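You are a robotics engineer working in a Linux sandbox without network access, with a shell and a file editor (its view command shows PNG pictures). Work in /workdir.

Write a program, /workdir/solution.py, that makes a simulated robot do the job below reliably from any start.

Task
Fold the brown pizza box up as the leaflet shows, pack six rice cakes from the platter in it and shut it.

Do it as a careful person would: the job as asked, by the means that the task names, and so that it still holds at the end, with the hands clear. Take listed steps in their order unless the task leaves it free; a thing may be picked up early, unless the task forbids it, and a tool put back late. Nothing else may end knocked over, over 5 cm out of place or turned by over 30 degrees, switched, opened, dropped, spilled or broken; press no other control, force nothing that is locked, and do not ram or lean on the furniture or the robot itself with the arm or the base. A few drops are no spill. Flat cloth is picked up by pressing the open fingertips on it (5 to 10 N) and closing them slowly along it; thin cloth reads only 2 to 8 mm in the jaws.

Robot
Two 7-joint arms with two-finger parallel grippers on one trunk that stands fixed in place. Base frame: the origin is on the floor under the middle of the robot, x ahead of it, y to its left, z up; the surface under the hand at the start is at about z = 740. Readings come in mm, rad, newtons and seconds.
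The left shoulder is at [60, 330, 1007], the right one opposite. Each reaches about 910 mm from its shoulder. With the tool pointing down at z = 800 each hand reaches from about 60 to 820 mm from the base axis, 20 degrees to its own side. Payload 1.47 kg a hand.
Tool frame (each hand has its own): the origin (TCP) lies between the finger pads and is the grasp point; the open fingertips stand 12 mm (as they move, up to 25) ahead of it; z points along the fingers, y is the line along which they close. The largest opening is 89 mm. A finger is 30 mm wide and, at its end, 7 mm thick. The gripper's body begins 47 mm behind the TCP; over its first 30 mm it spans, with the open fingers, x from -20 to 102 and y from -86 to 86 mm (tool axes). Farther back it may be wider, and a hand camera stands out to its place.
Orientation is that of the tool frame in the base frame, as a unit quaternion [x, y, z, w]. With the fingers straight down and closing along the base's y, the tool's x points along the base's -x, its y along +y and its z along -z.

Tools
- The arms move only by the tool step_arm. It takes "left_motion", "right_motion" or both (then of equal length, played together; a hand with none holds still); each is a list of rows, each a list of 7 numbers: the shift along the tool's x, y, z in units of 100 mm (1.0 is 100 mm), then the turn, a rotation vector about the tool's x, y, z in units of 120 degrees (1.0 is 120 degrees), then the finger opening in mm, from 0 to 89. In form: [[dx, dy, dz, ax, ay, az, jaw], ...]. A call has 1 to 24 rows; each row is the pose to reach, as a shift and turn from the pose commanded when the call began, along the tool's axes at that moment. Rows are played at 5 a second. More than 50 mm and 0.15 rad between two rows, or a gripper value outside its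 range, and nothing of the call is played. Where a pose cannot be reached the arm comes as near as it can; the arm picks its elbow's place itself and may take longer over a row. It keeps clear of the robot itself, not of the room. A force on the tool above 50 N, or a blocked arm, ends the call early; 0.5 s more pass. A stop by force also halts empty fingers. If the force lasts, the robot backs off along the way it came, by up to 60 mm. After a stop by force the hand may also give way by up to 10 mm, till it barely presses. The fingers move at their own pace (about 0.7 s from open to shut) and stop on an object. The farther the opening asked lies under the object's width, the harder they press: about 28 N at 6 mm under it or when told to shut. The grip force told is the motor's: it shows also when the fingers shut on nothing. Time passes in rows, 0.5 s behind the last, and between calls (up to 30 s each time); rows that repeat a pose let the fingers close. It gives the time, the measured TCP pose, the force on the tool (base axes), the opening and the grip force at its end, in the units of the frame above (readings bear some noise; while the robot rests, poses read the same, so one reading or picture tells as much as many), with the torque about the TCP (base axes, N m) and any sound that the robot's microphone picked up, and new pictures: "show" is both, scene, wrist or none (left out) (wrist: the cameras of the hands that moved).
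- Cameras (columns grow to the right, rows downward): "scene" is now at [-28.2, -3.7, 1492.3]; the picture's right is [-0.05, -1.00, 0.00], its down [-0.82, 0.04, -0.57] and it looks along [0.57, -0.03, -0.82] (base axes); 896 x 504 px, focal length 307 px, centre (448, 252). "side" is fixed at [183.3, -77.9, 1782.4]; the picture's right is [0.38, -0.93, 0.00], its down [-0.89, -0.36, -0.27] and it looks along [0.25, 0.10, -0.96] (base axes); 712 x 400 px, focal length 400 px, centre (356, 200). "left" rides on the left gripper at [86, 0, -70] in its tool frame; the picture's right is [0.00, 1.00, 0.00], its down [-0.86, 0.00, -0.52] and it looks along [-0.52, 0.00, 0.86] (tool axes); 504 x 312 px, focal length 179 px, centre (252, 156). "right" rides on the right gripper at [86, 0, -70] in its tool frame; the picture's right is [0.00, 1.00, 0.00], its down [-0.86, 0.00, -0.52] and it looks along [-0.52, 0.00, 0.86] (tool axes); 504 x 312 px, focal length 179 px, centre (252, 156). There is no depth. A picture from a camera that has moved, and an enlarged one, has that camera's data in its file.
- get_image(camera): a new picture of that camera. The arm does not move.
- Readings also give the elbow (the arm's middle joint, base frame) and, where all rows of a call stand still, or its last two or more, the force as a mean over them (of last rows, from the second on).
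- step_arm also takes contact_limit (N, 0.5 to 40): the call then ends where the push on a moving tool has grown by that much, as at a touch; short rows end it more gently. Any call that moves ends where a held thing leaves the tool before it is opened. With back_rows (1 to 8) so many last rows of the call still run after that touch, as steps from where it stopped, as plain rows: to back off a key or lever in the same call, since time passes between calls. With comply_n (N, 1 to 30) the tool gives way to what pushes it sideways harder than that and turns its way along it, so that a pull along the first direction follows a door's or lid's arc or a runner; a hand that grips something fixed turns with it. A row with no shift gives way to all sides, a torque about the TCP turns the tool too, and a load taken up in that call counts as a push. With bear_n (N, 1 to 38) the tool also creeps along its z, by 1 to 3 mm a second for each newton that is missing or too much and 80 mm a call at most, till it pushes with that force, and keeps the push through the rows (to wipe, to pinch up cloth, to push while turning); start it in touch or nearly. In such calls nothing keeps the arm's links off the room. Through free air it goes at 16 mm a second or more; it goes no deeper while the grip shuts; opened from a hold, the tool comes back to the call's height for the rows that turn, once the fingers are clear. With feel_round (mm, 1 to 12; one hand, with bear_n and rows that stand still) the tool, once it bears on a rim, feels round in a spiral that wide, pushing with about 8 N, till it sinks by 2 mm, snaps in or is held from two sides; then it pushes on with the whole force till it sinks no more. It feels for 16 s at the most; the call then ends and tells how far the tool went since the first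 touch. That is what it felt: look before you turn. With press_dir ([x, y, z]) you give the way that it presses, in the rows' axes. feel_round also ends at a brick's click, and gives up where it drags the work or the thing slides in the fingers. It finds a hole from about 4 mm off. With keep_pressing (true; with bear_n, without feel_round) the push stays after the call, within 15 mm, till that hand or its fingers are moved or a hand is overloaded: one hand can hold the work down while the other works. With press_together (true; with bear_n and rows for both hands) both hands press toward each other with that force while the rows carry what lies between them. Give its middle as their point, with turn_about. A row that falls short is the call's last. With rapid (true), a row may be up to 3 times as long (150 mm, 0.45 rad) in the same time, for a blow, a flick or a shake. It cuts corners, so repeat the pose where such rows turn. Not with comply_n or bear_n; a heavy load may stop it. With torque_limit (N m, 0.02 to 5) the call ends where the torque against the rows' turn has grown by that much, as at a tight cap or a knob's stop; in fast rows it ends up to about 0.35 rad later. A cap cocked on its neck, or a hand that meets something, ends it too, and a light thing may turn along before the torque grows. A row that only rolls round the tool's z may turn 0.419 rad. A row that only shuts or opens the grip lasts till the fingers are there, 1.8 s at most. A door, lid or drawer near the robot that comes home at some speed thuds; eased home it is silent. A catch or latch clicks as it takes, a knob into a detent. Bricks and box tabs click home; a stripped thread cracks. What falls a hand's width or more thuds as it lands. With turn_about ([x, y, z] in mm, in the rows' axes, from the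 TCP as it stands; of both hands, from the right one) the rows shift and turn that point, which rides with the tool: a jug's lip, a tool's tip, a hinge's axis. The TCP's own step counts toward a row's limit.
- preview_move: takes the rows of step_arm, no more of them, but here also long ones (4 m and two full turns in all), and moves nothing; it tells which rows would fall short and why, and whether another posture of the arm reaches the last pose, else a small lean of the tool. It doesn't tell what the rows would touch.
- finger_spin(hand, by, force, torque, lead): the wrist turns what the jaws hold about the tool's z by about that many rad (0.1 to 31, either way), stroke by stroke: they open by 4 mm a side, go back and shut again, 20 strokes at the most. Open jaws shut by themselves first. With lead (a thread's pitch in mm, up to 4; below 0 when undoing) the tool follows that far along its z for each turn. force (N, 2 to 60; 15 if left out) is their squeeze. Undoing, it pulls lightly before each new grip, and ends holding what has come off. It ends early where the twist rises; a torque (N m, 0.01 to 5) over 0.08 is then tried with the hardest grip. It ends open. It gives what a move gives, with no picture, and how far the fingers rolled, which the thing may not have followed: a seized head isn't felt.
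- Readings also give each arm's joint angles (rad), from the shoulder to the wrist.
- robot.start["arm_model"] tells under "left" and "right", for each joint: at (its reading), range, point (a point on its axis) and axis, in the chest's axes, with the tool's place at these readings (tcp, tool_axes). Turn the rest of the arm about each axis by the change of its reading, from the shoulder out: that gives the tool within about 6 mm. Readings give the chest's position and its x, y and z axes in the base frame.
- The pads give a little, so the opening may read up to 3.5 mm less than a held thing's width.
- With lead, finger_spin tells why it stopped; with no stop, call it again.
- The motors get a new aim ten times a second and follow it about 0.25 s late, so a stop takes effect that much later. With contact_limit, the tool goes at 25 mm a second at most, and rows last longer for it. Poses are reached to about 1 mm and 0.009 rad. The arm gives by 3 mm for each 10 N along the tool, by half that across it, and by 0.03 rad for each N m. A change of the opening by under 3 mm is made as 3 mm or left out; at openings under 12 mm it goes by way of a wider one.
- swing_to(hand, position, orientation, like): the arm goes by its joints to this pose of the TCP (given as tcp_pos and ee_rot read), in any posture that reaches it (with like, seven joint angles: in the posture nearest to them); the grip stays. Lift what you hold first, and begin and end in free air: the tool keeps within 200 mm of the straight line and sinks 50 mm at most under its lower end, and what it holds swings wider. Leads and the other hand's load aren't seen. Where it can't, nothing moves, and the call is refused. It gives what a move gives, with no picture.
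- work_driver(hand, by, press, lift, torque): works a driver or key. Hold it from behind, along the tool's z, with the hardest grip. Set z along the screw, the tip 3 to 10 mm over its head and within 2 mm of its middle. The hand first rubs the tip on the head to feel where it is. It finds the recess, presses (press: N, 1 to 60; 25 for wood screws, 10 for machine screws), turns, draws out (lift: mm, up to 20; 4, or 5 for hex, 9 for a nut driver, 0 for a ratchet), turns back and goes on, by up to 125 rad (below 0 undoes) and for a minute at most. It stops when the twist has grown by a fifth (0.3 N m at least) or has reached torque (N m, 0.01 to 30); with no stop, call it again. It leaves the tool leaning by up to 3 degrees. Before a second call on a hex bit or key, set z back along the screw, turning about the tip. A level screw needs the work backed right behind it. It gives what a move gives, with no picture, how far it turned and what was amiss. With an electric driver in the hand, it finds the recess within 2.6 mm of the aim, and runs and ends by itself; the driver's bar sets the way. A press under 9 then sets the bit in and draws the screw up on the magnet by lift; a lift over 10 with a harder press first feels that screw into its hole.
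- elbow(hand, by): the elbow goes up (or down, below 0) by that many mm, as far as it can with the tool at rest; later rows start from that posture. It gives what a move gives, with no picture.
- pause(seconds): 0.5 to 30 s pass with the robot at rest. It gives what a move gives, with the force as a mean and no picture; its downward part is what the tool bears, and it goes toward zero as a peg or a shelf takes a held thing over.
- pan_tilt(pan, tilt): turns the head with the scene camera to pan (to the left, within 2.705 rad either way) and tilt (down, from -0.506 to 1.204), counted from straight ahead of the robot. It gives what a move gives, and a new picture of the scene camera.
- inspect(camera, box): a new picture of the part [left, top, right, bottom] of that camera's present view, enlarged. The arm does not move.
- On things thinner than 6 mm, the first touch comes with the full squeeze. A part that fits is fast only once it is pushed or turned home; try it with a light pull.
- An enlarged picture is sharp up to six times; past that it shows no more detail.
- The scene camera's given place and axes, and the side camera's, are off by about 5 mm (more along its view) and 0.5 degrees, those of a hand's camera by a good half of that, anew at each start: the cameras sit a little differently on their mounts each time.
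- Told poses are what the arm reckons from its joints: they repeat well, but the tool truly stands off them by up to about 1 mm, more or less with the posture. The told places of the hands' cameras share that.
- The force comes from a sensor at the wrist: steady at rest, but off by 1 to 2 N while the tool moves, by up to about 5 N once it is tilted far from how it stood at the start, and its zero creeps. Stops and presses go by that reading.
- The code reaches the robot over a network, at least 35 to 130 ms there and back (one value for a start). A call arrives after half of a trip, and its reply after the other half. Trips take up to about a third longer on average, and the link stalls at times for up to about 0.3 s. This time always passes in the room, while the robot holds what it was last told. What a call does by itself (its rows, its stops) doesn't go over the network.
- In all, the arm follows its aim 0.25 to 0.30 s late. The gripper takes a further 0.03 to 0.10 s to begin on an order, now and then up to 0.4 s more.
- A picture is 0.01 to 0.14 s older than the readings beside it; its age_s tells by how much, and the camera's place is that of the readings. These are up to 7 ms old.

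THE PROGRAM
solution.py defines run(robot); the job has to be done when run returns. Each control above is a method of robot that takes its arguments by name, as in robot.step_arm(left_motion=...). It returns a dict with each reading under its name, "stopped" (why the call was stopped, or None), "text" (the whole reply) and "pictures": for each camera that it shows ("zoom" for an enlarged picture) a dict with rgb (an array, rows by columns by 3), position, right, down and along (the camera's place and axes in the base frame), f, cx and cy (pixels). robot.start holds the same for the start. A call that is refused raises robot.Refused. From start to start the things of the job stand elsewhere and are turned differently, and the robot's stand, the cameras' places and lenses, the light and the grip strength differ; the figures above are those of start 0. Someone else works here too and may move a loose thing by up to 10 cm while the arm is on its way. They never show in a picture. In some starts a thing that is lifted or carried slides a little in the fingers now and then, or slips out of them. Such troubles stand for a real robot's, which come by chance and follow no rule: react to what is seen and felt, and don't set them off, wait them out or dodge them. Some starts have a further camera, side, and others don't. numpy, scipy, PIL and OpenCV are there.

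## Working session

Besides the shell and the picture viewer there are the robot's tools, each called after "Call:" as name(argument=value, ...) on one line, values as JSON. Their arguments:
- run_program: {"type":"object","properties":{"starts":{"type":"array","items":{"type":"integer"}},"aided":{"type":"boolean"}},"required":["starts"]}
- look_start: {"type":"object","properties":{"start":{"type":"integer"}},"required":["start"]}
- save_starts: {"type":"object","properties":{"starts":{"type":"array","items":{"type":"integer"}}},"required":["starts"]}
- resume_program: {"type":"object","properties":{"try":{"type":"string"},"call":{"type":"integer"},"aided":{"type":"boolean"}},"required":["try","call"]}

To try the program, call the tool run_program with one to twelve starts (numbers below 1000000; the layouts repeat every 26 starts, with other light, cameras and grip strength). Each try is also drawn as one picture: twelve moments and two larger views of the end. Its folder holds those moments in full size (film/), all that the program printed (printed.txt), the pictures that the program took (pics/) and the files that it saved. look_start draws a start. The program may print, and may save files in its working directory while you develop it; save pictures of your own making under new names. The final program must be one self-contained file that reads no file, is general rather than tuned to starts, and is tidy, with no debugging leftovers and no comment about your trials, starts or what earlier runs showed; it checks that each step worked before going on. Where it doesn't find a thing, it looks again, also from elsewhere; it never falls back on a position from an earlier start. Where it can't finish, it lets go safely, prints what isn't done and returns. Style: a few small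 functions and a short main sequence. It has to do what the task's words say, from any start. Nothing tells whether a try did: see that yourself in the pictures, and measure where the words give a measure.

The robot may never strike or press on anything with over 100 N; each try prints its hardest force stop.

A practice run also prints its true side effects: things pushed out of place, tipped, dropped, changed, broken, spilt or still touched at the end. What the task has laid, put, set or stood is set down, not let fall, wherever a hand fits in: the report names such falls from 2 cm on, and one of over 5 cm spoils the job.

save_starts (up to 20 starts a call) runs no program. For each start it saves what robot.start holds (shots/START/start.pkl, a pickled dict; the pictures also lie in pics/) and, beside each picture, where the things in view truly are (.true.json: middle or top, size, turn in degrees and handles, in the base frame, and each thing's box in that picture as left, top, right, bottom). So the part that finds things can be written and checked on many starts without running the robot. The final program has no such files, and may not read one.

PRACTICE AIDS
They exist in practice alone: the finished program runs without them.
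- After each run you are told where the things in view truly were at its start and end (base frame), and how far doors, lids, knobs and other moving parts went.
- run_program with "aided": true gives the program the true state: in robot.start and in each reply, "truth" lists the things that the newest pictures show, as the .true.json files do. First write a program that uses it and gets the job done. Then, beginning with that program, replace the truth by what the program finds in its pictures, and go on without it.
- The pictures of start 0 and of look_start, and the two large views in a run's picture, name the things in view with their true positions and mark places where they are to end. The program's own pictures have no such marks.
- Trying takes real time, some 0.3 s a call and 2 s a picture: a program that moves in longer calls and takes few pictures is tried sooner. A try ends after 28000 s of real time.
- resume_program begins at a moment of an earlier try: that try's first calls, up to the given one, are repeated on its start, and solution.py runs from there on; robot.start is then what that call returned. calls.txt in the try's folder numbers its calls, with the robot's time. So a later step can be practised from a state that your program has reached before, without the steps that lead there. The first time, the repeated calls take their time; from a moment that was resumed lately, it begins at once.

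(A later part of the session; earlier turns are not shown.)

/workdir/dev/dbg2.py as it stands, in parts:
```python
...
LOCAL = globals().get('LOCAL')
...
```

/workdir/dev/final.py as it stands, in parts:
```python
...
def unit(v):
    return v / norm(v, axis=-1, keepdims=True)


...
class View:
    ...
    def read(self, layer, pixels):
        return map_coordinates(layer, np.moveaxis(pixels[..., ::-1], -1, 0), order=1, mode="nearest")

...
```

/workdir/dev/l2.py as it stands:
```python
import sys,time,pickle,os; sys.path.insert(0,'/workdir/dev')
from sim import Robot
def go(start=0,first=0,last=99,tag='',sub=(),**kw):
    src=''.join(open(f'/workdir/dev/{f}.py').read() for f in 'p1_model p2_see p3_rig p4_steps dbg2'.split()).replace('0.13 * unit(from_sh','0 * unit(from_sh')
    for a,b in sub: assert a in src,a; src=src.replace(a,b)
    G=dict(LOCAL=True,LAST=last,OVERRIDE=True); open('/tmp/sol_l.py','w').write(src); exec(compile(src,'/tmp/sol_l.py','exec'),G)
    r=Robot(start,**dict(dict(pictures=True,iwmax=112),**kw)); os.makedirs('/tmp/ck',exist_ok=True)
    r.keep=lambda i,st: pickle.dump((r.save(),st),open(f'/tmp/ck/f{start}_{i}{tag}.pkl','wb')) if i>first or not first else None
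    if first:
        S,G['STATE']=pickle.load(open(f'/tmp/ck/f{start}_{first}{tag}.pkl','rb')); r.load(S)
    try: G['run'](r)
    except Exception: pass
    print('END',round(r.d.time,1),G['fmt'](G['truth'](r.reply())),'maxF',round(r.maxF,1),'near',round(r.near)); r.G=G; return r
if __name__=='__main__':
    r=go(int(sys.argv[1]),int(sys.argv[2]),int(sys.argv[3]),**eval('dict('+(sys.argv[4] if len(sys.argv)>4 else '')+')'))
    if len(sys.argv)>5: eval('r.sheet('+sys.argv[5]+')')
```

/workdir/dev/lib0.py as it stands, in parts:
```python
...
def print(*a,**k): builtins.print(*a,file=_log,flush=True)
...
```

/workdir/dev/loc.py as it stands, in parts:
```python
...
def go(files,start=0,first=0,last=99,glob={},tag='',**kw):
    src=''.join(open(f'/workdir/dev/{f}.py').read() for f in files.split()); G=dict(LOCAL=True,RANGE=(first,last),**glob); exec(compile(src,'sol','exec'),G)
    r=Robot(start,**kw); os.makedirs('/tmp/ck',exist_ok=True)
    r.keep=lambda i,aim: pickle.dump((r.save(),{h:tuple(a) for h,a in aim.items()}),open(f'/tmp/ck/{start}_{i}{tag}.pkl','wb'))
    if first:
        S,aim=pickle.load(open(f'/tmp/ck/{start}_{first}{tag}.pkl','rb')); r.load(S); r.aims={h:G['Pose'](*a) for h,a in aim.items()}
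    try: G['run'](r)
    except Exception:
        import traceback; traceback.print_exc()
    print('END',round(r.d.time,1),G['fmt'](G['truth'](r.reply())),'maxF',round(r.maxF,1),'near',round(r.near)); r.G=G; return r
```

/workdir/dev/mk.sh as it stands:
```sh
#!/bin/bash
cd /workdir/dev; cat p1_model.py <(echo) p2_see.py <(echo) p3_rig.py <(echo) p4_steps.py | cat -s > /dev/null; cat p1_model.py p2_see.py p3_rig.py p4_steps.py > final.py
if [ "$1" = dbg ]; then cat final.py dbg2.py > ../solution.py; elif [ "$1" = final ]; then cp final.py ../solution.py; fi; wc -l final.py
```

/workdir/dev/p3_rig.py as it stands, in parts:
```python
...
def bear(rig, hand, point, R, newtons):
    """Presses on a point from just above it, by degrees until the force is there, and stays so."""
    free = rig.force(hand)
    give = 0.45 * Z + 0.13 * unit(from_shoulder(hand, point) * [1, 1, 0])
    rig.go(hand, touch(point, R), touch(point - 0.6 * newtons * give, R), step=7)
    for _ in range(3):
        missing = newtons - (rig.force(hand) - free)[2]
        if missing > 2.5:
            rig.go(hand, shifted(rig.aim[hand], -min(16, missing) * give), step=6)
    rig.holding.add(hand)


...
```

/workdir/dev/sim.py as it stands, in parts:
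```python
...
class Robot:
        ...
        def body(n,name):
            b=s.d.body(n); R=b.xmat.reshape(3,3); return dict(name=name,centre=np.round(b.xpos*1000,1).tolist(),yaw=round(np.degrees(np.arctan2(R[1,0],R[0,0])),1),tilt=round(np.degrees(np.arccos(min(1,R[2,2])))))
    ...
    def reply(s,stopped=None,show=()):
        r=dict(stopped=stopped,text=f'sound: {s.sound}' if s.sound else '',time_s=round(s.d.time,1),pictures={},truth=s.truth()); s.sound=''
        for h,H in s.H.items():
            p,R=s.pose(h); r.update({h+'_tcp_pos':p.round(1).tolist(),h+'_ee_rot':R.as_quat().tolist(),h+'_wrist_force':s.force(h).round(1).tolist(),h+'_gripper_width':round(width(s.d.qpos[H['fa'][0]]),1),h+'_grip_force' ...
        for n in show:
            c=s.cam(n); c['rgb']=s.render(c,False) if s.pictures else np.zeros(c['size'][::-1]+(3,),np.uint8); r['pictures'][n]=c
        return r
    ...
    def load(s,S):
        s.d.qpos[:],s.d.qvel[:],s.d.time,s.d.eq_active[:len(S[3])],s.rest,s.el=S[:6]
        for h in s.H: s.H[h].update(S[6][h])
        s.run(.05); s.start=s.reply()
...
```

```bash
cd /workdir/dev; grep -n "def \|^class " sim.py | head -50; grep -n "qpos\|free" sim.py | head -20; nproc
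```

```text
5:def mir(p): return [(-a,b) for a,b in p]
6:def sym(p): return p+mir(p)[::-1]
23:def tip(w): return np.interp(w,[0,15,30,45,60,75,89],[24.2,24.9,24.8,23.4,20.7,17,12.1])
24:def width(q): return 2*(6.7+57.55*math.cos(.8543+q))
25:def f(a): return ' '.join(f'{x:.6g}' for x in np.ravel(a))
26:def boxv(x,y,z): return [(a,b,c) for a in x for b in y for c in z]
27:class Refused(Exception): pass
28:class Kin:
29:    def __init__(s,m,z0=1007):
32:    def fk(s,q):
37:    def ik(s,q,p,R,n=40,pref=None):
46:def segdist(a,b,c,d):
48:class Robot:
50:    def __init__(s,start=0,mu=.5,mut=.48,My=.21,wt=1.,back=.47,seed=0,cake_kg=.05,verbose=True,pictures=False,shift=(0,0,0),spring=.05,ear=1.6,grip=16,hard=.25,iwmax=172,latch=1,fl=.5):
55:        def geom(name,v,col,extra='',collide=True):
58:        def bgeom(name,x,y,z,col,extra=''):
61:        def panel(n):
72:        def hand(h):
74:            def bar(name,p,w,th):
110:    def say(s,key,t):
112:    def run(s,T):
128:    def pose(s,h): a=s.H[h]['a']; return s.d.qpos[a:a+3]*1000,Ro.from_quat(np.roll(s.d.qpos[a+3:a+7],-1))
129:    def force(s,h): v=s.H[h]['v']; return s.d.qfrc_constraint[v:v+3].copy()
130:    def curl(s,h): return [round(np.degrees(s.d.joint(f'{h}w{i}').qpos[0]+s.d.qpos[s.m.jnt_qposadr[s.m.body(f'{h}s{i}').jntadr[0]]])) for i in(0,1)]
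131:    def angles(s): return {n:np.degrees(s.d.qpos[a]) for n,a in zip(s.J,s.qa)}
132:    def truth(s):
134:        def body(n,name):
138:    def cam(s,n):
142:    def render(s,c,lines=True):
161:    def view(s,az=200,el=30,dist=900,at=None,size=(440,330),f=800):
164:    def reply(s,stopped=None,show=()):
171:    def check(s):
189:    def aim(s,h,p,R): s.H[h]['aim']=[p/1000,np.roll(R.as_quat(),1)]
190:    def step_arm(s,left_motion=None,right_motion=None,show='none',contact_limit=None,rapid=False,**kw):
225:    def swing_to(s,hand,position,orientation,like=None):
236:    def pause(s,seconds): s.run(seconds); return s.reply()
237:    def get_image(s,camera): s.run(.08); return s.reply(show=[camera])
238:    def inspect(s,camera,box):
241:    def save(s): return (s.d.qpos.copy(),s.d.qvel.copy(),s.d.time,s.d.eq_active.copy(),s.rest.copy(),s.el.copy(),{h:{k:v for k,v in H.items() if k!='kin'} for h,H in s.H.items()})
242:    def load(s,S):
246:    def sheet(s,t0=0,t1=1e9,n=12,cols=4,out='/workdir/my/s.png',**kw):
69:            if par is None: return f'<body name="box" pos="{(B[0]+shift[0])/1000} {(B[1]+shift[1])/1000} .7415" euler="0 0 {shift[2]}"><freejoint name="box"/>{g}{kids}</body>'
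83:            return f'<body name="{h}" gravcomp="1"><joint type="free" name="{h}"/><inertial pos="0 0 0" mass="2" diaginertia=".02 .02 .02"/>{t}</body>'
85:        w+=f'<body name="platter" pos="{PL[0]/1000} {PL[1]/1000} .74"><freejoint/>'+bgeom('pl',(-117,117),(-75,75),(0,4),(120,120,125),'density="2500"')+''.join(bgeom(f'pl{i}',x,y,(4,12),(120,120,125),'mass="0"') for i,(x,y) in enumerate([((-117,117),(73,75)),((-117,117),(-75,-73)),((115,117),(-75,75)),((-117,-115),(-75,75))]))+'</body>'
86:        for i in range(6): w+=f'<body name="cake{i}" pos="{(PL[0]+75*(i//2-1))/1000} {(PL[1]+37*(i%2*2-1))/1000} .758" euler="0 0 {-90+s.rng.uniform(-4,4)}"><freejoint/>'+bgeom(f'cake{i}',(-22,22),(-20,20),(-14,14),(240,236,225),f'mass="{cake_kg}" friction=".6 .005 .0001"')+bgeom(f'st{i}',(-10,10),(-10,10),(14,14.2),(120,30,35),'contype="0" conaffinity="0" mass="0"')+'</body>'
92:        xml=xml.replace('<joint name="IW"','<site name="a" pos="0 -.05 0"/><joint name="IW"').replace('<freejoint name="box"/>','<freejoint name="box"/><site name="b" pos="0 -.0845 0"/><site name="d" pos="0 -.081 .05"/>').replace('<joint name="LID"','<site name="c" pos="0 .1725 0"/><joint name="LID"')
94:        s.J=[n for n in PAN if n!='box']; s.jid=[m.joint(n).id for n in s.J]; s.qa=m.jnt_qposadr[s.jid]; s.My=np.array([My*PAN[n][4]/176*(wt if n=='WT' else fl if n=='FL' else ear if n.endswith('E') else 1) for n in s.J]); s.hard=hard; s.latch=latch; s.rest=np.zeros(len(s.J)); s.el=np.full(len(s.J),np.radians(14))
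97:            j=m.joint(h); a=j.qposadr[0]; v=j.dofadr[0]; p=np.array(st[h+'_tcp_pos']); R=Ro.from_quat(st[h+'_ee_rot'])
98:            d.qpos[a:a+3]=p/1000; d.qpos[a+3:a+7]=np.roll(R.as_quat(),1); m.dof_damping[v:v+3]=200; m.dof_damping[v+3:v+6]=2.5
99:            fa=[m.joint(f'{h}f{i}').qposadr[0] for i in(0,1)]; pass
117:                mujoco.mju_subQuat(r,L[1],d.qpos[a+3:a+7]); v=H['v']
118:                d.qfrc_applied[v:v+3]=2500*(L[0]-d.qpos[a:a+3]); d.qfrc_applied[v+3:v+6]=33*r
119:                w=width(d.qpos[H['fa'][0]]); H['ja']+=min(.65,max(-.65,H['jaw']-H['ja']))
121:            th=d.qpos[s.qa]; y=.14; fw=.55*(th-y); near=(th>y)&(fw>s.rest-.075*th)
124:            m.qpos_spring[s.qa]=s.rest; r_=np.abs(s.rest); top=y+r_/.57; m.jnt_stiffness[s.jid]=s.My*(1+s.hard*(top-y)/1.43)/(top-r_)
127:                if not d.eq_active[e] and d.joint('WT').qpos[0]>1.39 and np.linalg.norm(d.site(a).xpos-d.site(b).xpos)<.002*s.latch: d.eq_active[e]=1; s.sound='click'
128:    def pose(s,h): a=s.H[h]['a']; return s.d.qpos[a:a+3]*1000,Ro.from_quat(np.roll(s.d.qpos[a+3:a+7],-1))
130:    def curl(s,h): return [round(np.degrees(s.d.joint(f'{h}w{i}').qpos[0]+s.d.qpos[s.m.jnt_qposadr[s.m.body(f'{h}s{i}').jntadr[0]]])) for i in(0,1)]
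131:    def angles(s): return {n:np.degrees(s.d.qpos[a]) for n,a in zip(s.J,s.qa)}
167:            p,R=s.pose(h); r.update({h+'_tcp_pos':p.round(1).tolist(),h+'_ee_rot':R.as_quat().tolist(),h+'_wrist_force':s.force(h).round(1).tolist(),h+'_gripper_width':round(width(s.d.qpos[H['fa'][0]]),1),h+'_grip_force':round(max(0,H['g']),1),h+'_joint angles':H['q'].round(3).tolist()})
219:            s.check(); s.hist.append((s.d.time,s.d.qpos.copy(),s.m.body_pos.copy()))
2
```

```bash
cd /workdir/dev; time (OMP_NUM_THREADS=1 timeout 560 python l2.py 0 0 99 "" 2>&1 | grep -v "^    cakes\|grip\|set True" | cut -c1-150 | awk 'NR<=14 || /FAILED|LET GO|Trace|Error|END|==/' | cut -c1-140)
```

```text
== 0 find the box and the cakes #0 t=0
   x=463 y=116 yaw=0.0 edge 298.58757620271285 sh [0.88 0.88 0.94 0.95 0.92 0.98] true x=463 y=117 yaw=0.0
== 1 start the far side wall #8 t=6.9
    bring x=347 yaw=0.0
  look #13 t=10.3 cpu=3.2 x=463 y=116 yaw=0.0 sh [0.71 0.95 0.82] SEARCHED | err [ 0.1 -1.1  0. ] | true 
  look #21 t=18.3 cpu=2.7 x=350 y=118 yaw=-0.6 sh [0.98 0.95 0.94] SEARCHED | err [-0.3 -0.7 -0. ] | true 
  look #25 t=20.3 cpu=2.6 x=350 y=118 yaw=-0.6 sh [0.98 0.7  0.95] SEARCHED | err [-0.2 -1.1  0. ] | true 
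    bear left [ 0.   0.2 20.5]
  look #38 t=37.4 cpu=2.0 x=353 y=117 yaw=-0.0 Fwall=20 sh [0.96 0.94 0.94]  | err [-0.2 -0.3 -0. ] | true Fwall=19
== 2 fold the near side wall #38 t=37.4
  look #42 t=39.2 cpu=2.6 x=353 y=116 yaw=-0.0 sh [0.98 0.74 0.77] SEARCHED | err [-0.2 -0.9 -0. ] | true 
    bear left [-0.   0.8 24.6]
  look #47 t=42.2 cpu=0.5 x=353 y=116 yaw=-0.1 sh [0.74 0.75]  | err [-0.1 -0.9 -0.1] | true 
  look #55 t=62.2 cpu=4.2 x=356 y=116 yaw=0.2 Nwall=79 sh [0.75 0.75]  | err [-0.1 -0.9 -0.1] | true Nwall=80
== 3 fold the far side wall #55 t=62.2
== 4 fold the far back ear #73 t=87.7
== 5 fold the near back ear #99 t=114.7
== 6 fold the far front ear #104 t=123.0
== 7 fold the near front ear #119 t=141.0
== 8 raise the front wall #124 t=149.3
== 9 crease the front wall's top #153 t=180.5
== 10 roll the inner wall in #180 t=209.2
== 11 seat its tabs #195 t=234.5
== 12 raise the back wall and the lid #206 t=240.6
  FAILED CHECK raise the back wall and the lid
== 12 raise the back wall and the lid #236 t=273.1
== 13 start the far wing #243 t=285.9
== 14 fold the far wing #250 t=296.7
== 15 fold the near wing #263 t=314.7
== 16 fold the flap #271 t=327.4
== 17 pack six rice cakes #279 t=337.9
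== 18 shut the lid #421 t=441.4
END 482.2 calls 449
END 482.2 x=398 y=-5 yaw=0.3 Nwall=88 Fwall=88 NFE=89 FFE=89 NBE=89 FBE=89 FW=89 WT=88 IW=92 BW=88 lid=91 Nwing=93 Fwing=93 flap=88 maxF 33.
real	5m2.221s
user	5m1.615s
sys	0m0.404s
```

```bash
cd /workdir/dev; cat > lm.py <<'E'
# local test: the box (with cakes in it) is shifted just before the n-th last look of a step
import sys,pickle,numpy as np,mujoco
from scipy.spatial.transform import Rotation as Ro
sys.path.insert(0,'/workdir/dev')
from sim import Robot
def go(first,last,nth,dx,dy,dyaw):
    src=''.join(open(f'/workdir/dev/{f}.py').read() for f in 'p1_model p2_see p3_rig p4_steps dbg2'.split()).replace('0.13 * unit(from_sh','0 * unit(from_sh')
    G=dict(LOCAL=True,LAST=last,OVERRIDE=True); exec(compile(src,'x','exec'),G)
    r=Robot(0,pictures=True,iwmax=112); r.keep=lambda i,st:None
    S,G['STATE']=pickle.load(open(f'/tmp/ck/f0_{first}.pkl','rb')); r.load(S)
    old=G['moved']; n=[0]
    def moved(rig,box,mm):
        n[0]+=1
        if n[0]==nth:
            a=r.m.joint('box').qposadr[0]; c=r.d.qpos[a:a+3].copy(); R=Ro.from_euler('z',dyaw,degrees=True)
            adr=[a]+[q for q in (r.m.jnt_qposadr[r.m.body(f'cake{i}').jntadr[0]] for i in range(6)) if np.abs(r.d.qpos[q:q+2]-c[:2]).max()<.085 and r.d.qpos[q+2]<.77]
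            for q in adr:
                r.d.qpos[q:q+3]=c+R.apply(r.d.qpos[q:q+3]-c)+[dx/1000,dy/1000,0]
                r.d.qpos[q+3:q+7]=np.roll((R*Ro.from_quat(np.roll(r.d.qpos[q+3:q+7],-1))).as_quat(),1)
            mujoco.mj_forward(r.m,r.d); print('   >>> SHIFTED',dx,dy,dyaw,len(adr))
        m=old(rig,box,mm)
        if m: print('   >>> seen as moved')
        return m
    G['moved']=moved
    try: G['run'](r)
    except Exception: pass
    print('END',round(r.d.time,1),G['fmt'](G['truth'](r.reply())),'maxF',round(r.maxF,1))
go(*map(int,sys.argv[1:]))
E
mkdir -p /tmp/lm; (for t in "17 18 5 -15 85 -7" "17 18 4 60 60 10" "1 2 1 50 70 12" "1 2 2 80 40 -10" "2 3 1 80 -20 10" "8 8 2 70 50 8" "12 13 2 70 60 -8" "18 18 1 40 80 10"; do OMP_NUM_THREADS=1 python lm.py $t > "/tmp/lm/$(echo $t | tr ' ' _).txt" 2>&1; done > /dev/null 2>&1 &) ; ./mk.sh dbg
```

```text
1189 final.py
```

Call:
run_program(starts=[418,444,437,440,442,445,447,448,450,452,454,457], aided=true)

```text
start 418: the program ran to its end; ended at 689 s after 404 calls; force stops 0; side effects: none; picture: runs/039_start418/film.png
truly, at the start (base frame, mm): brown pizza box middle [650.0, 116.0, 741.0], turned 0.0 degrees; rice cake middle [650.0, -168.0, 758.0], turned -94.0 degrees; brown pizza box inside top [650.0, 118.0, 743.0], turned 0.0 degrees; rice cake middle [725.0, -168.0, 758.0], turned -89.0 degrees; rice cake middle [575.0, -168.0, 758.0], turned -87.0 degrees; rice cake middle [575.0, -242.0, 758.0], turned -87.0 degrees; rice cake middle [650.0, -242.0, 758.0], turned -94.0 degrees; rice cake middle [725.0, -242.0, 758.0], turned -89.0 degrees; brown pizza box left side middle [538.0, 116.0, 741.0], turned to 0.0 degrees (shut 90.0, open 0.0); brown pizza box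 left back ear middle [539.0, 233.0, 741.0], turned to 0.0 degrees (shut 90.0, open 0.0); brown pizza box left front ear middle [538.0, -1.0, 741.0], turned to -0.0 degrees (shut 90.0, open 0.0); platter middle [650.0, -205.0, 746.0], turned -90.0 degrees; brown pizza box back wall middle [650.0, 233.0, 741.0], turned to -0.0 degrees (shut 90.0, open 0.0); brown pizza box left lid wing middle [548.0, 348.0, 741.0], turned to 0.0 degrees (shut 90.0, open 0.0); steel cup middle [430.0, -620.0, 779.0], turned 0.0 degrees; brown pizza box front wall middle [650.0, 0.0, 741.0], turned to -0.0 degrees (shut 90.0, open 0.0)
truly, at the end (base frame, mm): brown pizza box middle [552.0, -9.0, 741.0], turned 0.0 degrees; rice cake middle [503.0, 28.0, 757.0], turned -90.0 degrees; brown pizza box inside top [552.0, -7.0, 743.0], turned 0.0 degrees; rice cake middle [503.0, -41.0, 757.0], turned -90.0 degrees; rice cake middle [552.0, 29.0, 757.0], turned -90.0 degrees; rice cake middle [553.0, -42.0, 757.0], turned -90.0 degrees; rice cake middle [599.0, -41.0, 757.0], turned -90.0 degrees; rice cake middle [599.0, 29.0, 757.0], turned -90.0 degrees; brown pizza box wall top middle [552.0, -98.0, 792.0], turned to 85.9 degrees (shut 90.0, open 0.0); brown pizza box lid flap middle [552.0, -91.0, 771.0], turned to 88.7 degrees (shut 90.0, open 0.0); brown pizza box front wall middle [552.0, -101.0, 767.0], turned to 89.5 degrees (shut 90.0, open 0.0); brown pizza box inner wall middle [552.0, -94.0, 767.0], turned to 94.5 degrees (shut 90.0, open 0.0); brown pizza box right front ear middle [610.0, -97.0, 767.0], turned to 89.6 degrees (shut 90.0, open 0.0); brown pizza box left front ear middle [495.0, -98.0, 767.0], turned to 89.6 degrees (shut 90.0, open 0.0); brown pizza box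 lid middle [552.0, -4.0, 791.0], turned to 90.1 degrees (shut 90.0, open 0.0); brown pizza box right lid wing middle [633.0, -7.0, 772.0], turned to 93.5 degrees (shut 90.0, open 0.0)
truly, parts that move: brown pizza box left side turns from 90 (shut) to 0 (open) degrees: 0 at the start, 0 to 146.7 on the way, 88.8 at the end; brown pizza box left back ear turns from 90 (shut) to 0 (open) degrees: 0 at the start, -27.9 to 171.6 on the way, 89.7 at the end; brown pizza box left front ear turns from 90 (shut) to 0 (open) degrees: -0 at the start, -27.9 to 170.4 on the way, 89.6 at the end; brown pizza box back wall turns from 90 (shut) to 0 (open) degrees: -0 at the start, -0.1 to 90.5 on the way, 89.9 at the end; brown pizza box left lid wing turns from 90 (shut) to 0 (open) degrees: 0 at the start, 0 to 172 on the way, 95.2 at the end; brown pizza box front wall turns from 90 (shut) to 0 (open) degrees: -0 at the start, -0 to 90.9 on the way, 89.5 at the end; brown pizza box lid turns from 90 (shut) to 0 (open) degrees: 0 at the start, -1.7 to 90.1 on the way, 90.1 at the end; brown pizza box right lid wing turns from 90 (shut) to 0 (open) degrees: 0 at the start, 0 to 169.3 on the way, 93.5 at the end

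start 444: the program ran to its end; ended at 668 s after 395 calls; force stops 0; side effects: none; picture: runs/039_start444/film.png
truly, at the start (base frame, mm): brown pizza box middle [650.0, 116.0, 741.0], turned 0.0 degrees; rice cake middle [650.0, -168.0, 758.0], turned -94.0 degrees; brown pizza box inside top [650.0, 118.0, 743.0], turned 0.0 degrees; rice cake middle [725.0, -168.0, 758.0], turned -89.0 degrees; rice cake middle [575.0, -168.0, 758.0], turned -87.0 degrees; rice cake middle [575.0, -242.0, 758.0], turned -87.0 degrees; rice cake middle [650.0, -242.0, 758.0], turned -94.0 degrees; rice cake middle [725.0, -242.0, 758.0], turned -89.0 degrees; platter middle [650.0, -205.0, 746.0], turned -90.0 degrees; brown pizza box left side middle [538.0, 116.0, 741.0], turned to 0.0 degrees (shut 90.0, open 0.0); brown pizza box left back ear middle [539.0, 233.0, 741.0], turned to 0.0 degrees (shut 90.0, open 0.0); brown pizza box inner wall middle [650.0, -57.0, 741.0], turned to 0.0 degrees (shut 90.0, open 0.0); brown pizza box left front ear middle [538.0, -1.0, 741.0], turned to -0.0 degrees (shut 90.0, open 0.0); brown pizza box wall top middle [650.0, -29.0, 741.0], turned to -0.0 degrees (shut 90.0, open 0.0); brown pizza box front wall middle [650.0, 0.0, 741.0], turned to -0.0 degrees (shut 90.0, open 0.0); brown pizza box back wall middle [650.0, 233.0, 741.0], turned to -0.0 degrees (shut 90.0, open 0.0)
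truly, at the end (base frame, mm): brown pizza box middle [551.0, -1.0, 741.0], turned 0.0 degrees; rice cake middle [502.0, 38.0, 757.0], turned -90.0 degrees; brown pizza box inside top [551.0, 0.0, 743.0], turned 0.0 degrees; rice cake middle [503.0, -32.0, 757.0], turned -90.0 degrees; rice cake middle [551.0, 38.0, 757.0], turned -90.0 degrees; rice cake middle [552.0, -32.0, 757.0], turned -90.0 degrees; rice cake middle [600.0, 38.0, 757.0], turned -90.0 degrees; rice cake middle [600.0, -32.0, 757.0], turned -90.0 degrees; brown pizza box wall top middle [551.0, -90.0, 792.0], turned to 84.8 degrees (shut 90.0, open 0.0); brown pizza box lid flap middle [551.0, -82.0, 771.0], turned to 85.9 degrees (shut 90.0, open 0.0); brown pizza box front wall middle [551.0, -93.0, 767.0], turned to 89.5 degrees (shut 90.0, open 0.0); brown pizza box inner wall middle [551.0, -87.0, 767.0], turned to 95.7 degrees (shut 90.0, open 0.0); brown pizza box right front ear middle [609.0, -90.0, 767.0], turned to 89.6 degrees (shut 90.0, open 0.0); brown pizza box left front ear middle [494.0, -90.0, 767.0], turned to 89.6 degrees (shut 90.0, open 0.0); brown pizza box lid middle [551.0, 6.0, 792.0], turned to 92.5 degrees (shut 90.0, open 0.0); brown pizza box right lid wing middle [632.0, 3.0, 772.0], turned to 92.0 degrees (shut 90.0, open 0.0)
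truly, parts that move: brown pizza box left side turns from 90 (shut) to 0 (open) degrees: 0 at the start, 0 to 145.7 on the way, 88.9 at the end; brown pizza box left back ear turns from 90 (shut) to 0 (open) degrees: 0 at the start, -26.5 to 169.7 on the way, 88.8 at the end; brown pizza box inner wall turns from 90 (shut) to 0 (open) degrees: 0 at the start, -0.1 to 107.6 on the way, 95.7 at the end; brown pizza box left front ear turns from 90 (shut) to 0 (open) degrees: -0 at the start, -26.6 to 170.9 on the way, 89.6 at the end; brown pizza box wall top turns from 90 (shut) to 0 (open) degrees: -0 at the start, -0 to 98.1 on the way, 84.8 at the end; brown pizza box front wall turns from 90 (shut) to 0 (open) degrees: -0 at the start, -0 to 90.7 on the way, 89.5 at the end; brown pizza box back wall turns from 90 (shut) to 0 (open) degrees: -0 at the start, -0.1 to 90.5 on the way, 87.5 at the end; brown pizza box lid turns from 90 (shut) to 0 (open) degrees: 0 at the start, -1.8 to 92.5 on the way, 92.5 at the end

start 437: the program ran to its end; ended at 722 s after 437 calls; force stops 0; side effects: none; picture: runs/039_start437/film.png
truly, at the start (base frame, mm): brown pizza box middle [500.0, 16.0, 741.0], turned 0.0 degrees; rice cake middle [500.0, -268.0, 758.0], turned -94.0 degrees; brown pizza box inside top [500.0, 18.0, 743.0], turned 0.0 degrees; rice cake middle [500.0, -342.0, 758.0], turned -94.0 degrees; rice cake middle [425.0, -268.0, 758.0], turned -87.0 degrees; rice cake middle [575.0, -342.0, 758.0], turned -89.0 degrees; rice cake middle [575.0, -268.0, 758.0], turned -89.0 degrees; rice cake middle [425.0, -342.0, 758.0], turned -87.0 degrees; brown pizza box left side middle [388.0, 16.0, 741.0], turned to 0.0 degrees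 (shut 90.0, open 0.0); brown pizza box back wall middle [500.0, 133.0, 741.0], turned to -0.0 degrees (shut 90.0, open 0.0); brown pizza box front wall middle [500.0, -100.0, 741.0], turned to -0.0 degrees (shut 90.0, open 0.0); brown pizza box left back ear middle [389.0, 133.0, 741.0], turned to 0.0 degrees (shut 90.0, open 0.0); platter middle [500.0, -305.0, 746.0], turned -90.0 degrees; brown pizza box left front ear middle [388.0, -101.0, 741.0], turned to -0.0 degrees (shut 90.0, open 0.0); brown pizza box right side middle [612.0, 16.0, 741.0], turned to 0.0 degrees (shut 90.0, open 0.0); brown pizza box wall top middle [500.0, -129.0, 741.0], turned to -0.0 degrees (shut 90.0, open 0.0)
truly, at the end (base frame, mm): brown pizza box middle [401.0, -31.0, 741.0], turned 0.0 degrees; rice cake middle [352.0, 8.0, 757.0], turned -90.0 degrees; brown pizza box inside top [401.0, -29.0, 743.0], turned 0.0 degrees; rice cake middle [352.0, -63.0, 757.0], turned -90.0 degrees; rice cake middle [400.0, 8.0, 757.0], turned -90.0 degrees; rice cake middle [401.0, -62.0, 757.0], turned -90.0 degrees; rice cake middle [450.0, 8.0, 757.0], turned -90.0 degrees; rice cake middle [450.0, -61.0, 757.0], turned -90.0 degrees; brown pizza box wall top middle [402.0, -120.0, 792.0], turned to 85.9 degrees (shut 90.0, open 0.0); brown pizza box lid flap middle [402.0, -113.0, 771.0], turned to 88.7 degrees (shut 90.0, open 0.0); brown pizza box front wall middle [402.0, -123.0, 767.0], turned to 89.5 degrees (shut 90.0, open 0.0); brown pizza box inner wall middle [402.0, -116.0, 767.0], turned to 94.6 degrees (shut 90.0, open 0.0); brown pizza box right front ear middle [459.0, -119.0, 767.0], turned to 89.6 degrees (shut 90.0, open 0.0); brown pizza box left front ear middle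 [344.0, -120.0, 767.0], turned to 89.6 degrees (shut 90.0, open 0.0); brown pizza box lid middle [401.0, -26.0, 792.0], turned to 90.1 degrees (shut 90.0, open 0.0); brown pizza box right lid wing middle [483.0, -29.0, 772.0], turned to 91.9 degrees (shut 90.0, open 0.0)
truly, parts that move: brown pizza box left side turns from 90 (shut) to 0 (open) degrees: 0 at the start, 0 to 149.4 on the way, 88.8 at the end; brown pizza box back wall turns from 90 (shut) to 0 (open) degrees: -0 at the start, -0.1 to 90.5 on the way, 89.9 at the end; brown pizza box front wall turns from 90 (shut) to 0 (open) degrees: -0 at the start, -0 to 90.5 on the way, 89.5 at the end; brown pizza box left back ear turns from 90 (shut) to 0 (open) degrees: 0 at the start, -39.4 to 170.4 on the way, 89 at the end; brown pizza box left front ear turns from 90 (shut) to 0 (open) degrees: -0 at the start, -39.5 to 170.5 on the way, 89.6 at the end; brown pizza box right side turns from 90 (shut) to 0 (open) degrees: 0 at the start, -0.1 to 146.7 on the way, 88.8 at the end; brown pizza box wall top turns from 90 (shut) to 0 (open) degrees: -0 at the start, -0 to 98.1 on the way, 85.9 at the end; brown pizza box lid turns from 90 (shut) to 0 (open) degrees: 0 at the start, -1.7 to 90.1 on the way, 90.1 at the end

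start 440: the program ran to its end; ended at 733 s after 443 calls; force stops 0; side effects: none; picture: runs/039_start440/film.png
truly, at the start (base frame, mm): brown pizza box middle [500.0, 66.0, 741.0], turned 0.0 degrees; rice cake middle [425.0, -292.0, 758.0], turned -87.0 degrees; brown pizza box inside top [500.0, 68.0, 743.0], turned 0.0 degrees; rice cake middle [500.0, -218.0, 758.0], turned -94.0 degrees; rice cake middle [575.0, -292.0, 758.0], turned -89.0 degrees; rice cake middle [425.0, -218.0, 758.0], turned -87.0 degrees; rice cake middle [500.0, -292.0, 758.0], turned -94.0 degrees; rice cake middle [575.0, -218.0, 758.0], turned -89.0 degrees; brown pizza box left side middle [388.0, 66.0, 741.0], turned to 0.0 degrees (shut 90.0, open 0.0); brown pizza box left back ear middle [389.0, 183.0, 741.0], turned to 0.0 degrees (shut 90.0, open 0.0); brown pizza box left front ear middle [388.0, -51.0, 741.0], turned to -0.0 degrees (shut 90.0, open 0.0); brown pizza box back wall middle [500.0, 183.0, 741.0], turned to -0.0 degrees (shut 90.0, open 0.0); brown pizza box front wall middle [500.0, -50.0, 741.0], turned to -0.0 degrees (shut 90.0, open 0.0); platter middle [500.0, -255.0, 746.0], turned -90.0 degrees; brown pizza box wall top middle [500.0, -79.0, 741.0], turned to -0.0 degrees (shut 90.0, open 0.0); brown pizza box inner wall middle [500.0, -107.0, 741.0], turned to 0.0 degrees (shut 90.0, open 0.0)
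truly, at the end (base frame, mm): brown pizza box middle [400.0, -30.0, 741.0], turned 0.0 degrees; rice cake middle [348.0, 8.0, 757.0], turned -89.0 degrees; brown pizza box inside top [400.0, -29.0, 743.0], turned 0.0 degrees; rice cake middle [350.0, -62.0, 757.0], turned -90.0 degrees; rice cake middle [398.0, 9.0, 757.0], turned -89.0 degrees; rice cake middle [398.0, -61.0, 757.0], turned -89.0 degrees; rice cake middle [446.0, 10.0, 757.0], turned -89.0 degrees; rice cake middle [446.0, -60.0, 757.0], turned -89.0 degrees; brown pizza box wall top middle [401.0, -119.0, 792.0], turned to 88.2 degrees (shut 90.0, open 0.0); brown pizza box lid flap middle [401.0, -111.0, 771.0], turned to 85.8 degrees (shut 90.0, open 0.0); brown pizza box front wall middle [401.0, -122.0, 767.0], turned to 89.5 degrees (shut 90.0, open 0.0); brown pizza box inner wall middle [401.0, -116.0, 767.0], turned to 92.3 degrees (shut 90.0, open 0.0); brown pizza box right front ear middle [459.0, -118.0, 767.0], turned to 89.6 degrees (shut 90.0, open 0.0); brown pizza box left front ear middle [343.0, -119.0, 767.0], turned to 89.6 degrees (shut 90.0, open 0.0); brown pizza box lid middle [400.0, -23.0, 791.0], turned to 92.5 degrees (shut 90.0, open 0.0); brown pizza box right lid wing middle [481.0, -26.0, 772.0], turned to 93.0 degrees (shut 90.0, open 0.0)
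truly, parts that move: brown pizza box left side turns from 90 (shut) to 0 (open) degrees: 0 at the start, 0 to 148.5 on the way, 88.9 at the end; brown pizza box left back ear turns from 90 (shut) to 0 (open) degrees: 0 at the start, -35.3 to 170.4 on the way, 88.8 at the end; brown pizza box left front ear turns from 90 (shut) to 0 (open) degrees: -0 at the start, -35.4 to 169.9 on the way, 89.6 at the end; brown pizza box back wall turns from 90 (shut) to 0 (open) degrees: -0 at the start, -0 to 90.5 on the way, 87.5 at the end; brown pizza box front wall turns from 90 (shut) to 0 (open) degrees: -0 at the start, -0 to 90.5 on the way, 89.5 at the end; brown pizza box wall top turns from 90 (shut) to 0 (open) degrees: -0 at the start, -0 to 98.2 on the way, 88.2 at the end; brown pizza box inner wall turns from 90 (shut) to 0 (open) degrees: 0 at the start, 0 to 109.2 on the way, 92.3 at the end; brown pizza box lid turns from 90 (shut) to 0 (open) degrees: 0 at the start, -1.7 to 92.6 on the way, 92.5 at the end

start 442: the program ran to its end; ended at 742 s after 439 calls; force stops 0; side effects: none; picture: runs/039_start442/film.png
truly, at the start (base frame, mm): brown pizza box middle [463.0, 117.0, 741.0], turned 0.0 degrees; rice cake middle [500.0, -242.0, 758.0], turned -94.0 degrees; brown pizza box inside top [463.0, 118.0, 743.0], turned 0.0 degrees; rice cake middle [500.0, -168.0, 758.0], turned -94.0 degrees; rice cake middle [575.0, -168.0, 758.0], turned -89.0 degrees; rice cake middle [425.0, -242.0, 758.0], turned -87.0 degrees; rice cake middle [575.0, -242.0, 758.0], turned -89.0 degrees; rice cake middle [425.0, -168.0, 758.0], turned -87.0 degrees; brown pizza box right side middle [575.0, 117.0, 741.0], turned to 0.0 degrees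 (shut 90.0, open 0.0); brown pizza box right front ear middle [575.0, -1.0, 741.0], turned to -0.0 degrees (shut 90.0, open 0.0); brown pizza box front wall middle [463.0, 0.0, 741.0], turned to -0.0 degrees (shut 90.0, open 0.0); brown pizza box right back ear middle [575.0, 233.0, 741.0], turned to 0.0 degrees (shut 90.0, open 0.0); brown pizza box wall top middle [463.0, -29.0, 741.0], turned to -0.0 degrees (shut 90.0, open 0.0); platter middle [500.0, -205.0, 746.0], turned -90.0 degrees; brown pizza box back wall middle [463.0, 233.0, 741.0], turned to -0.0 degrees (shut 90.0, open 0.0); brown pizza box inner wall middle [463.0, -56.0, 741.0], turned to 0.0 degrees (shut 90.0, open 0.0)
truly, at the end (base frame, mm): brown pizza box middle [399.0, -6.0, 741.0], turned 0.0 degrees; rice cake middle [350.0, 32.0, 757.0], turned -89.0 degrees; brown pizza box inside top [399.0, -5.0, 743.0], turned 0.0 degrees; rice cake middle [351.0, -38.0, 757.0], turned -90.0 degrees; rice cake middle [399.0, 32.0, 757.0], turned -90.0 degrees; rice cake middle [399.0, -37.0, 757.0], turned -90.0 degrees; rice cake middle [448.0, 32.0, 757.0], turned -89.0 degrees; rice cake middle [447.0, -37.0, 757.0], turned -90.0 degrees; brown pizza box wall top middle [399.0, -95.0, 792.0], turned to 88.1 degrees (shut 90.0, open 0.0); brown pizza box lid flap middle [399.0, -87.0, 771.0], turned to 85.7 degrees (shut 90.0, open 0.0); brown pizza box front wall middle [400.0, -98.0, 767.0], turned to 89.5 degrees (shut 90.0, open 0.0); brown pizza box inner wall middle [399.0, -92.0, 767.0], turned to 92.4 degrees (shut 90.0, open 0.0); brown pizza box right front ear middle [457.0, -95.0, 767.0], turned to 89.6 degrees (shut 90.0, open 0.0); brown pizza box left front ear middle [342.0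, -95.0, 767.0], turned to 89.6 degrees (shut 90.0, open 0.0); brown pizza box lid middle [399.0, 1.0, 791.0], turned to 92.6 degrees (shut 90.0, open 0.0); brown pizza box right lid wing middle [480.0, -2.0, 772.0], turned to 93.0 degrees (shut 90.0, open 0.0)
truly, parts that move: brown pizza box right side turns from 90 (shut) to 0 (open) degrees: 0 at the start, 0 to 146.8 on the way, 88.9 at the end; brown pizza box right front ear turns from 90 (shut) to 0 (open) degrees: -0 at the start, -27.9 to 171.2 on the way, 89.6 at the end; brown pizza box front wall turns from 90 (shut) to 0 (open) degrees: -0 at the start, -0 to 90.7 on the way, 89.5 at the end; brown pizza box right back ear turns from 90 (shut) to 0 (open) degrees: 0 at the start, -27.9 to 170.7 on the way, 91.8 at the end; brown pizza box wall top turns from 90 (shut) to 0 (open) degrees: -0 at the start, -0 to 98.2 on the way, 88.1 at the end; brown pizza box back wall turns from 90 (shut) to 0 (open) degrees: -0 at the start, -0 to 90.5 on the way, 87.5 at the end; brown pizza box inner wall turns from 90 (shut) to 0 (open) degrees: 0 at the start, 0 to 106.4 on the way, 92.4 at the end; brown pizza box lid turns from 90 (shut) to 0 (open) degrees: 0 at the start, -1.8 to 92.6 on the way, 92.6 at the end

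start 445: the program ran to its end; ended at 682 s after 400 calls; force stops 0; side effects: none; picture: runs/039_start445/film.png
truly, at the start (base frame, mm): brown pizza box middle [600.0, 116.0, 741.0], turned 0.0 degrees; rice cake middle [675.0, -168.0, 758.0], turned -89.0 degrees; brown pizza box inside top [600.0, 118.0, 743.0], turned 0.0 degrees; rice cake middle [525.0, -242.0, 758.0], turned -87.0 degrees; rice cake middle [525.0, -168.0, 758.0], turned -87.0 degrees; rice cake middle [600.0, -242.0, 758.0], turned -94.0 degrees; rice cake middle [600.0, -168.0, 758.0], turned -94.0 degrees; rice cake middle [675.0, -242.0, 758.0], turned -89.0 degrees; brown pizza box left side middle [488.0, 116.0, 741.0], turned to 0.0 degrees (shut 90.0, open 0.0); brown pizza box left back ear middle [489.0, 233.0, 741.0], turned to 0.0 degrees (shut 90.0, open 0.0); brown pizza box left front ear middle [488.0, -1.0, 741.0], turned to -0.0 degrees (shut 90.0, open 0.0); brown pizza box back wall middle [600.0, 233.0, 741.0], turned to -0.0 degrees (shut 90.0, open 0.0); brown pizza box front wall middle [600.0, 0.0, 741.0], turned to -0.0 degrees (shut 90.0, open 0.0); brown pizza box wall top middle [600.0, -29.0, 741.0], turned to -0.0 degrees (shut 90.0, open 0.0); brown pizza box left lid wing middle [498.0, 348.0, 741.0], turned to 0.0 degrees (shut 90.0, open 0.0); brown pizza box inner wall middle [600.0, -57.0, 741.0], turned to 0.0 degrees (shut 90.0, open 0.0)
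truly, at the end (base frame, mm): brown pizza box middle [500.0, -6.0, 741.0], turned 0.0 degrees; rice cake middle [451.0, 32.0, 757.0], turned -89.0 degrees; brown pizza box inside top [500.0, -4.0, 743.0], turned 0.0 degrees; rice cake middle [451.0, -37.0, 757.0], turned -90.0 degrees; rice cake middle [500.0, 32.0, 757.0], turned -90.0 degrees; rice cake middle [500.0, -37.0, 757.0], turned -90.0 degrees; rice cake middle [549.0, 33.0, 757.0], turned -90.0 degrees; rice cake middle [549.0, -36.0, 757.0], turned -90.0 degrees; brown pizza box wall top middle [501.0, -94.0, 792.0], turned to 83.5 degrees (shut 90.0, open 0.0); brown pizza box lid flap middle [501.0, -88.0, 771.0], turned to 88.8 degrees (shut 90.0, open 0.0); brown pizza box front wall middle [501.0, -98.0, 767.0], turned to 89.5 degrees (shut 90.0, open 0.0); brown pizza box inner wall middle [501.0, -91.0, 768.0], turned to 96.9 degrees (shut 90.0, open 0.0); brown pizza box right front ear middle [558.0, -94.0, 767.0], turned to 89.6 degrees (shut 90.0, open 0.0); brown pizza box left front ear middle [443.0, -94.0, 767.0], turned to 89.6 degrees (shut 90.0, open 0.0); brown pizza box lid middle [500.0, -1.0, 792.0], turned to 90.0 degrees (shut 90.0, open 0.0); brown pizza box right lid wing middle [581.0, -4.0, 772.0], turned to 93.8 degrees (shut 90.0, open 0.0)
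truly, parts that move: brown pizza box left side turns from 90 (shut) to 0 (open) degrees: 0 at the start, 0 to 146.3 on the way, 88.8 at the end; brown pizza box left back ear turns from 90 (shut) to 0 (open) degrees: 0 at the start, -27.9 to 172 on the way, 89.5 at the end; brown pizza box left front ear turns from 90 (shut) to 0 (open) degrees: -0 at the start, -27.9 to 171.2 on the way, 89.6 at the end; brown pizza box back wall turns from 90 (shut) to 0 (open) degrees: -0 at the start, -0.1 to 90.5 on the way, 89.9 at the end; brown pizza box front wall turns from 90 (shut) to 0 (open) degrees: -0 at the start, -0 to 90.7 on the way, 89.5 at the end; brown pizza box wall top turns from 90 (shut) to 0 (open) degrees: -0 at the start, -0 to 98.2 on the way, 83.5 at the end; brown pizza box left lid wing turns from 90 (shut) to 0 (open) degrees: 0 at the start, 0 to 171.1 on the way, 94 at the end; brown pizza box inner wall turns from 90 (shut) to 0 (open) degrees: 0 at the start, 0 to 107.7 on the way, 96.9 at the end

start 447: the program ran to its end; ended at 669 s after 401 calls; force stops 0; side effects: none; picture: runs/039_start447/film.png
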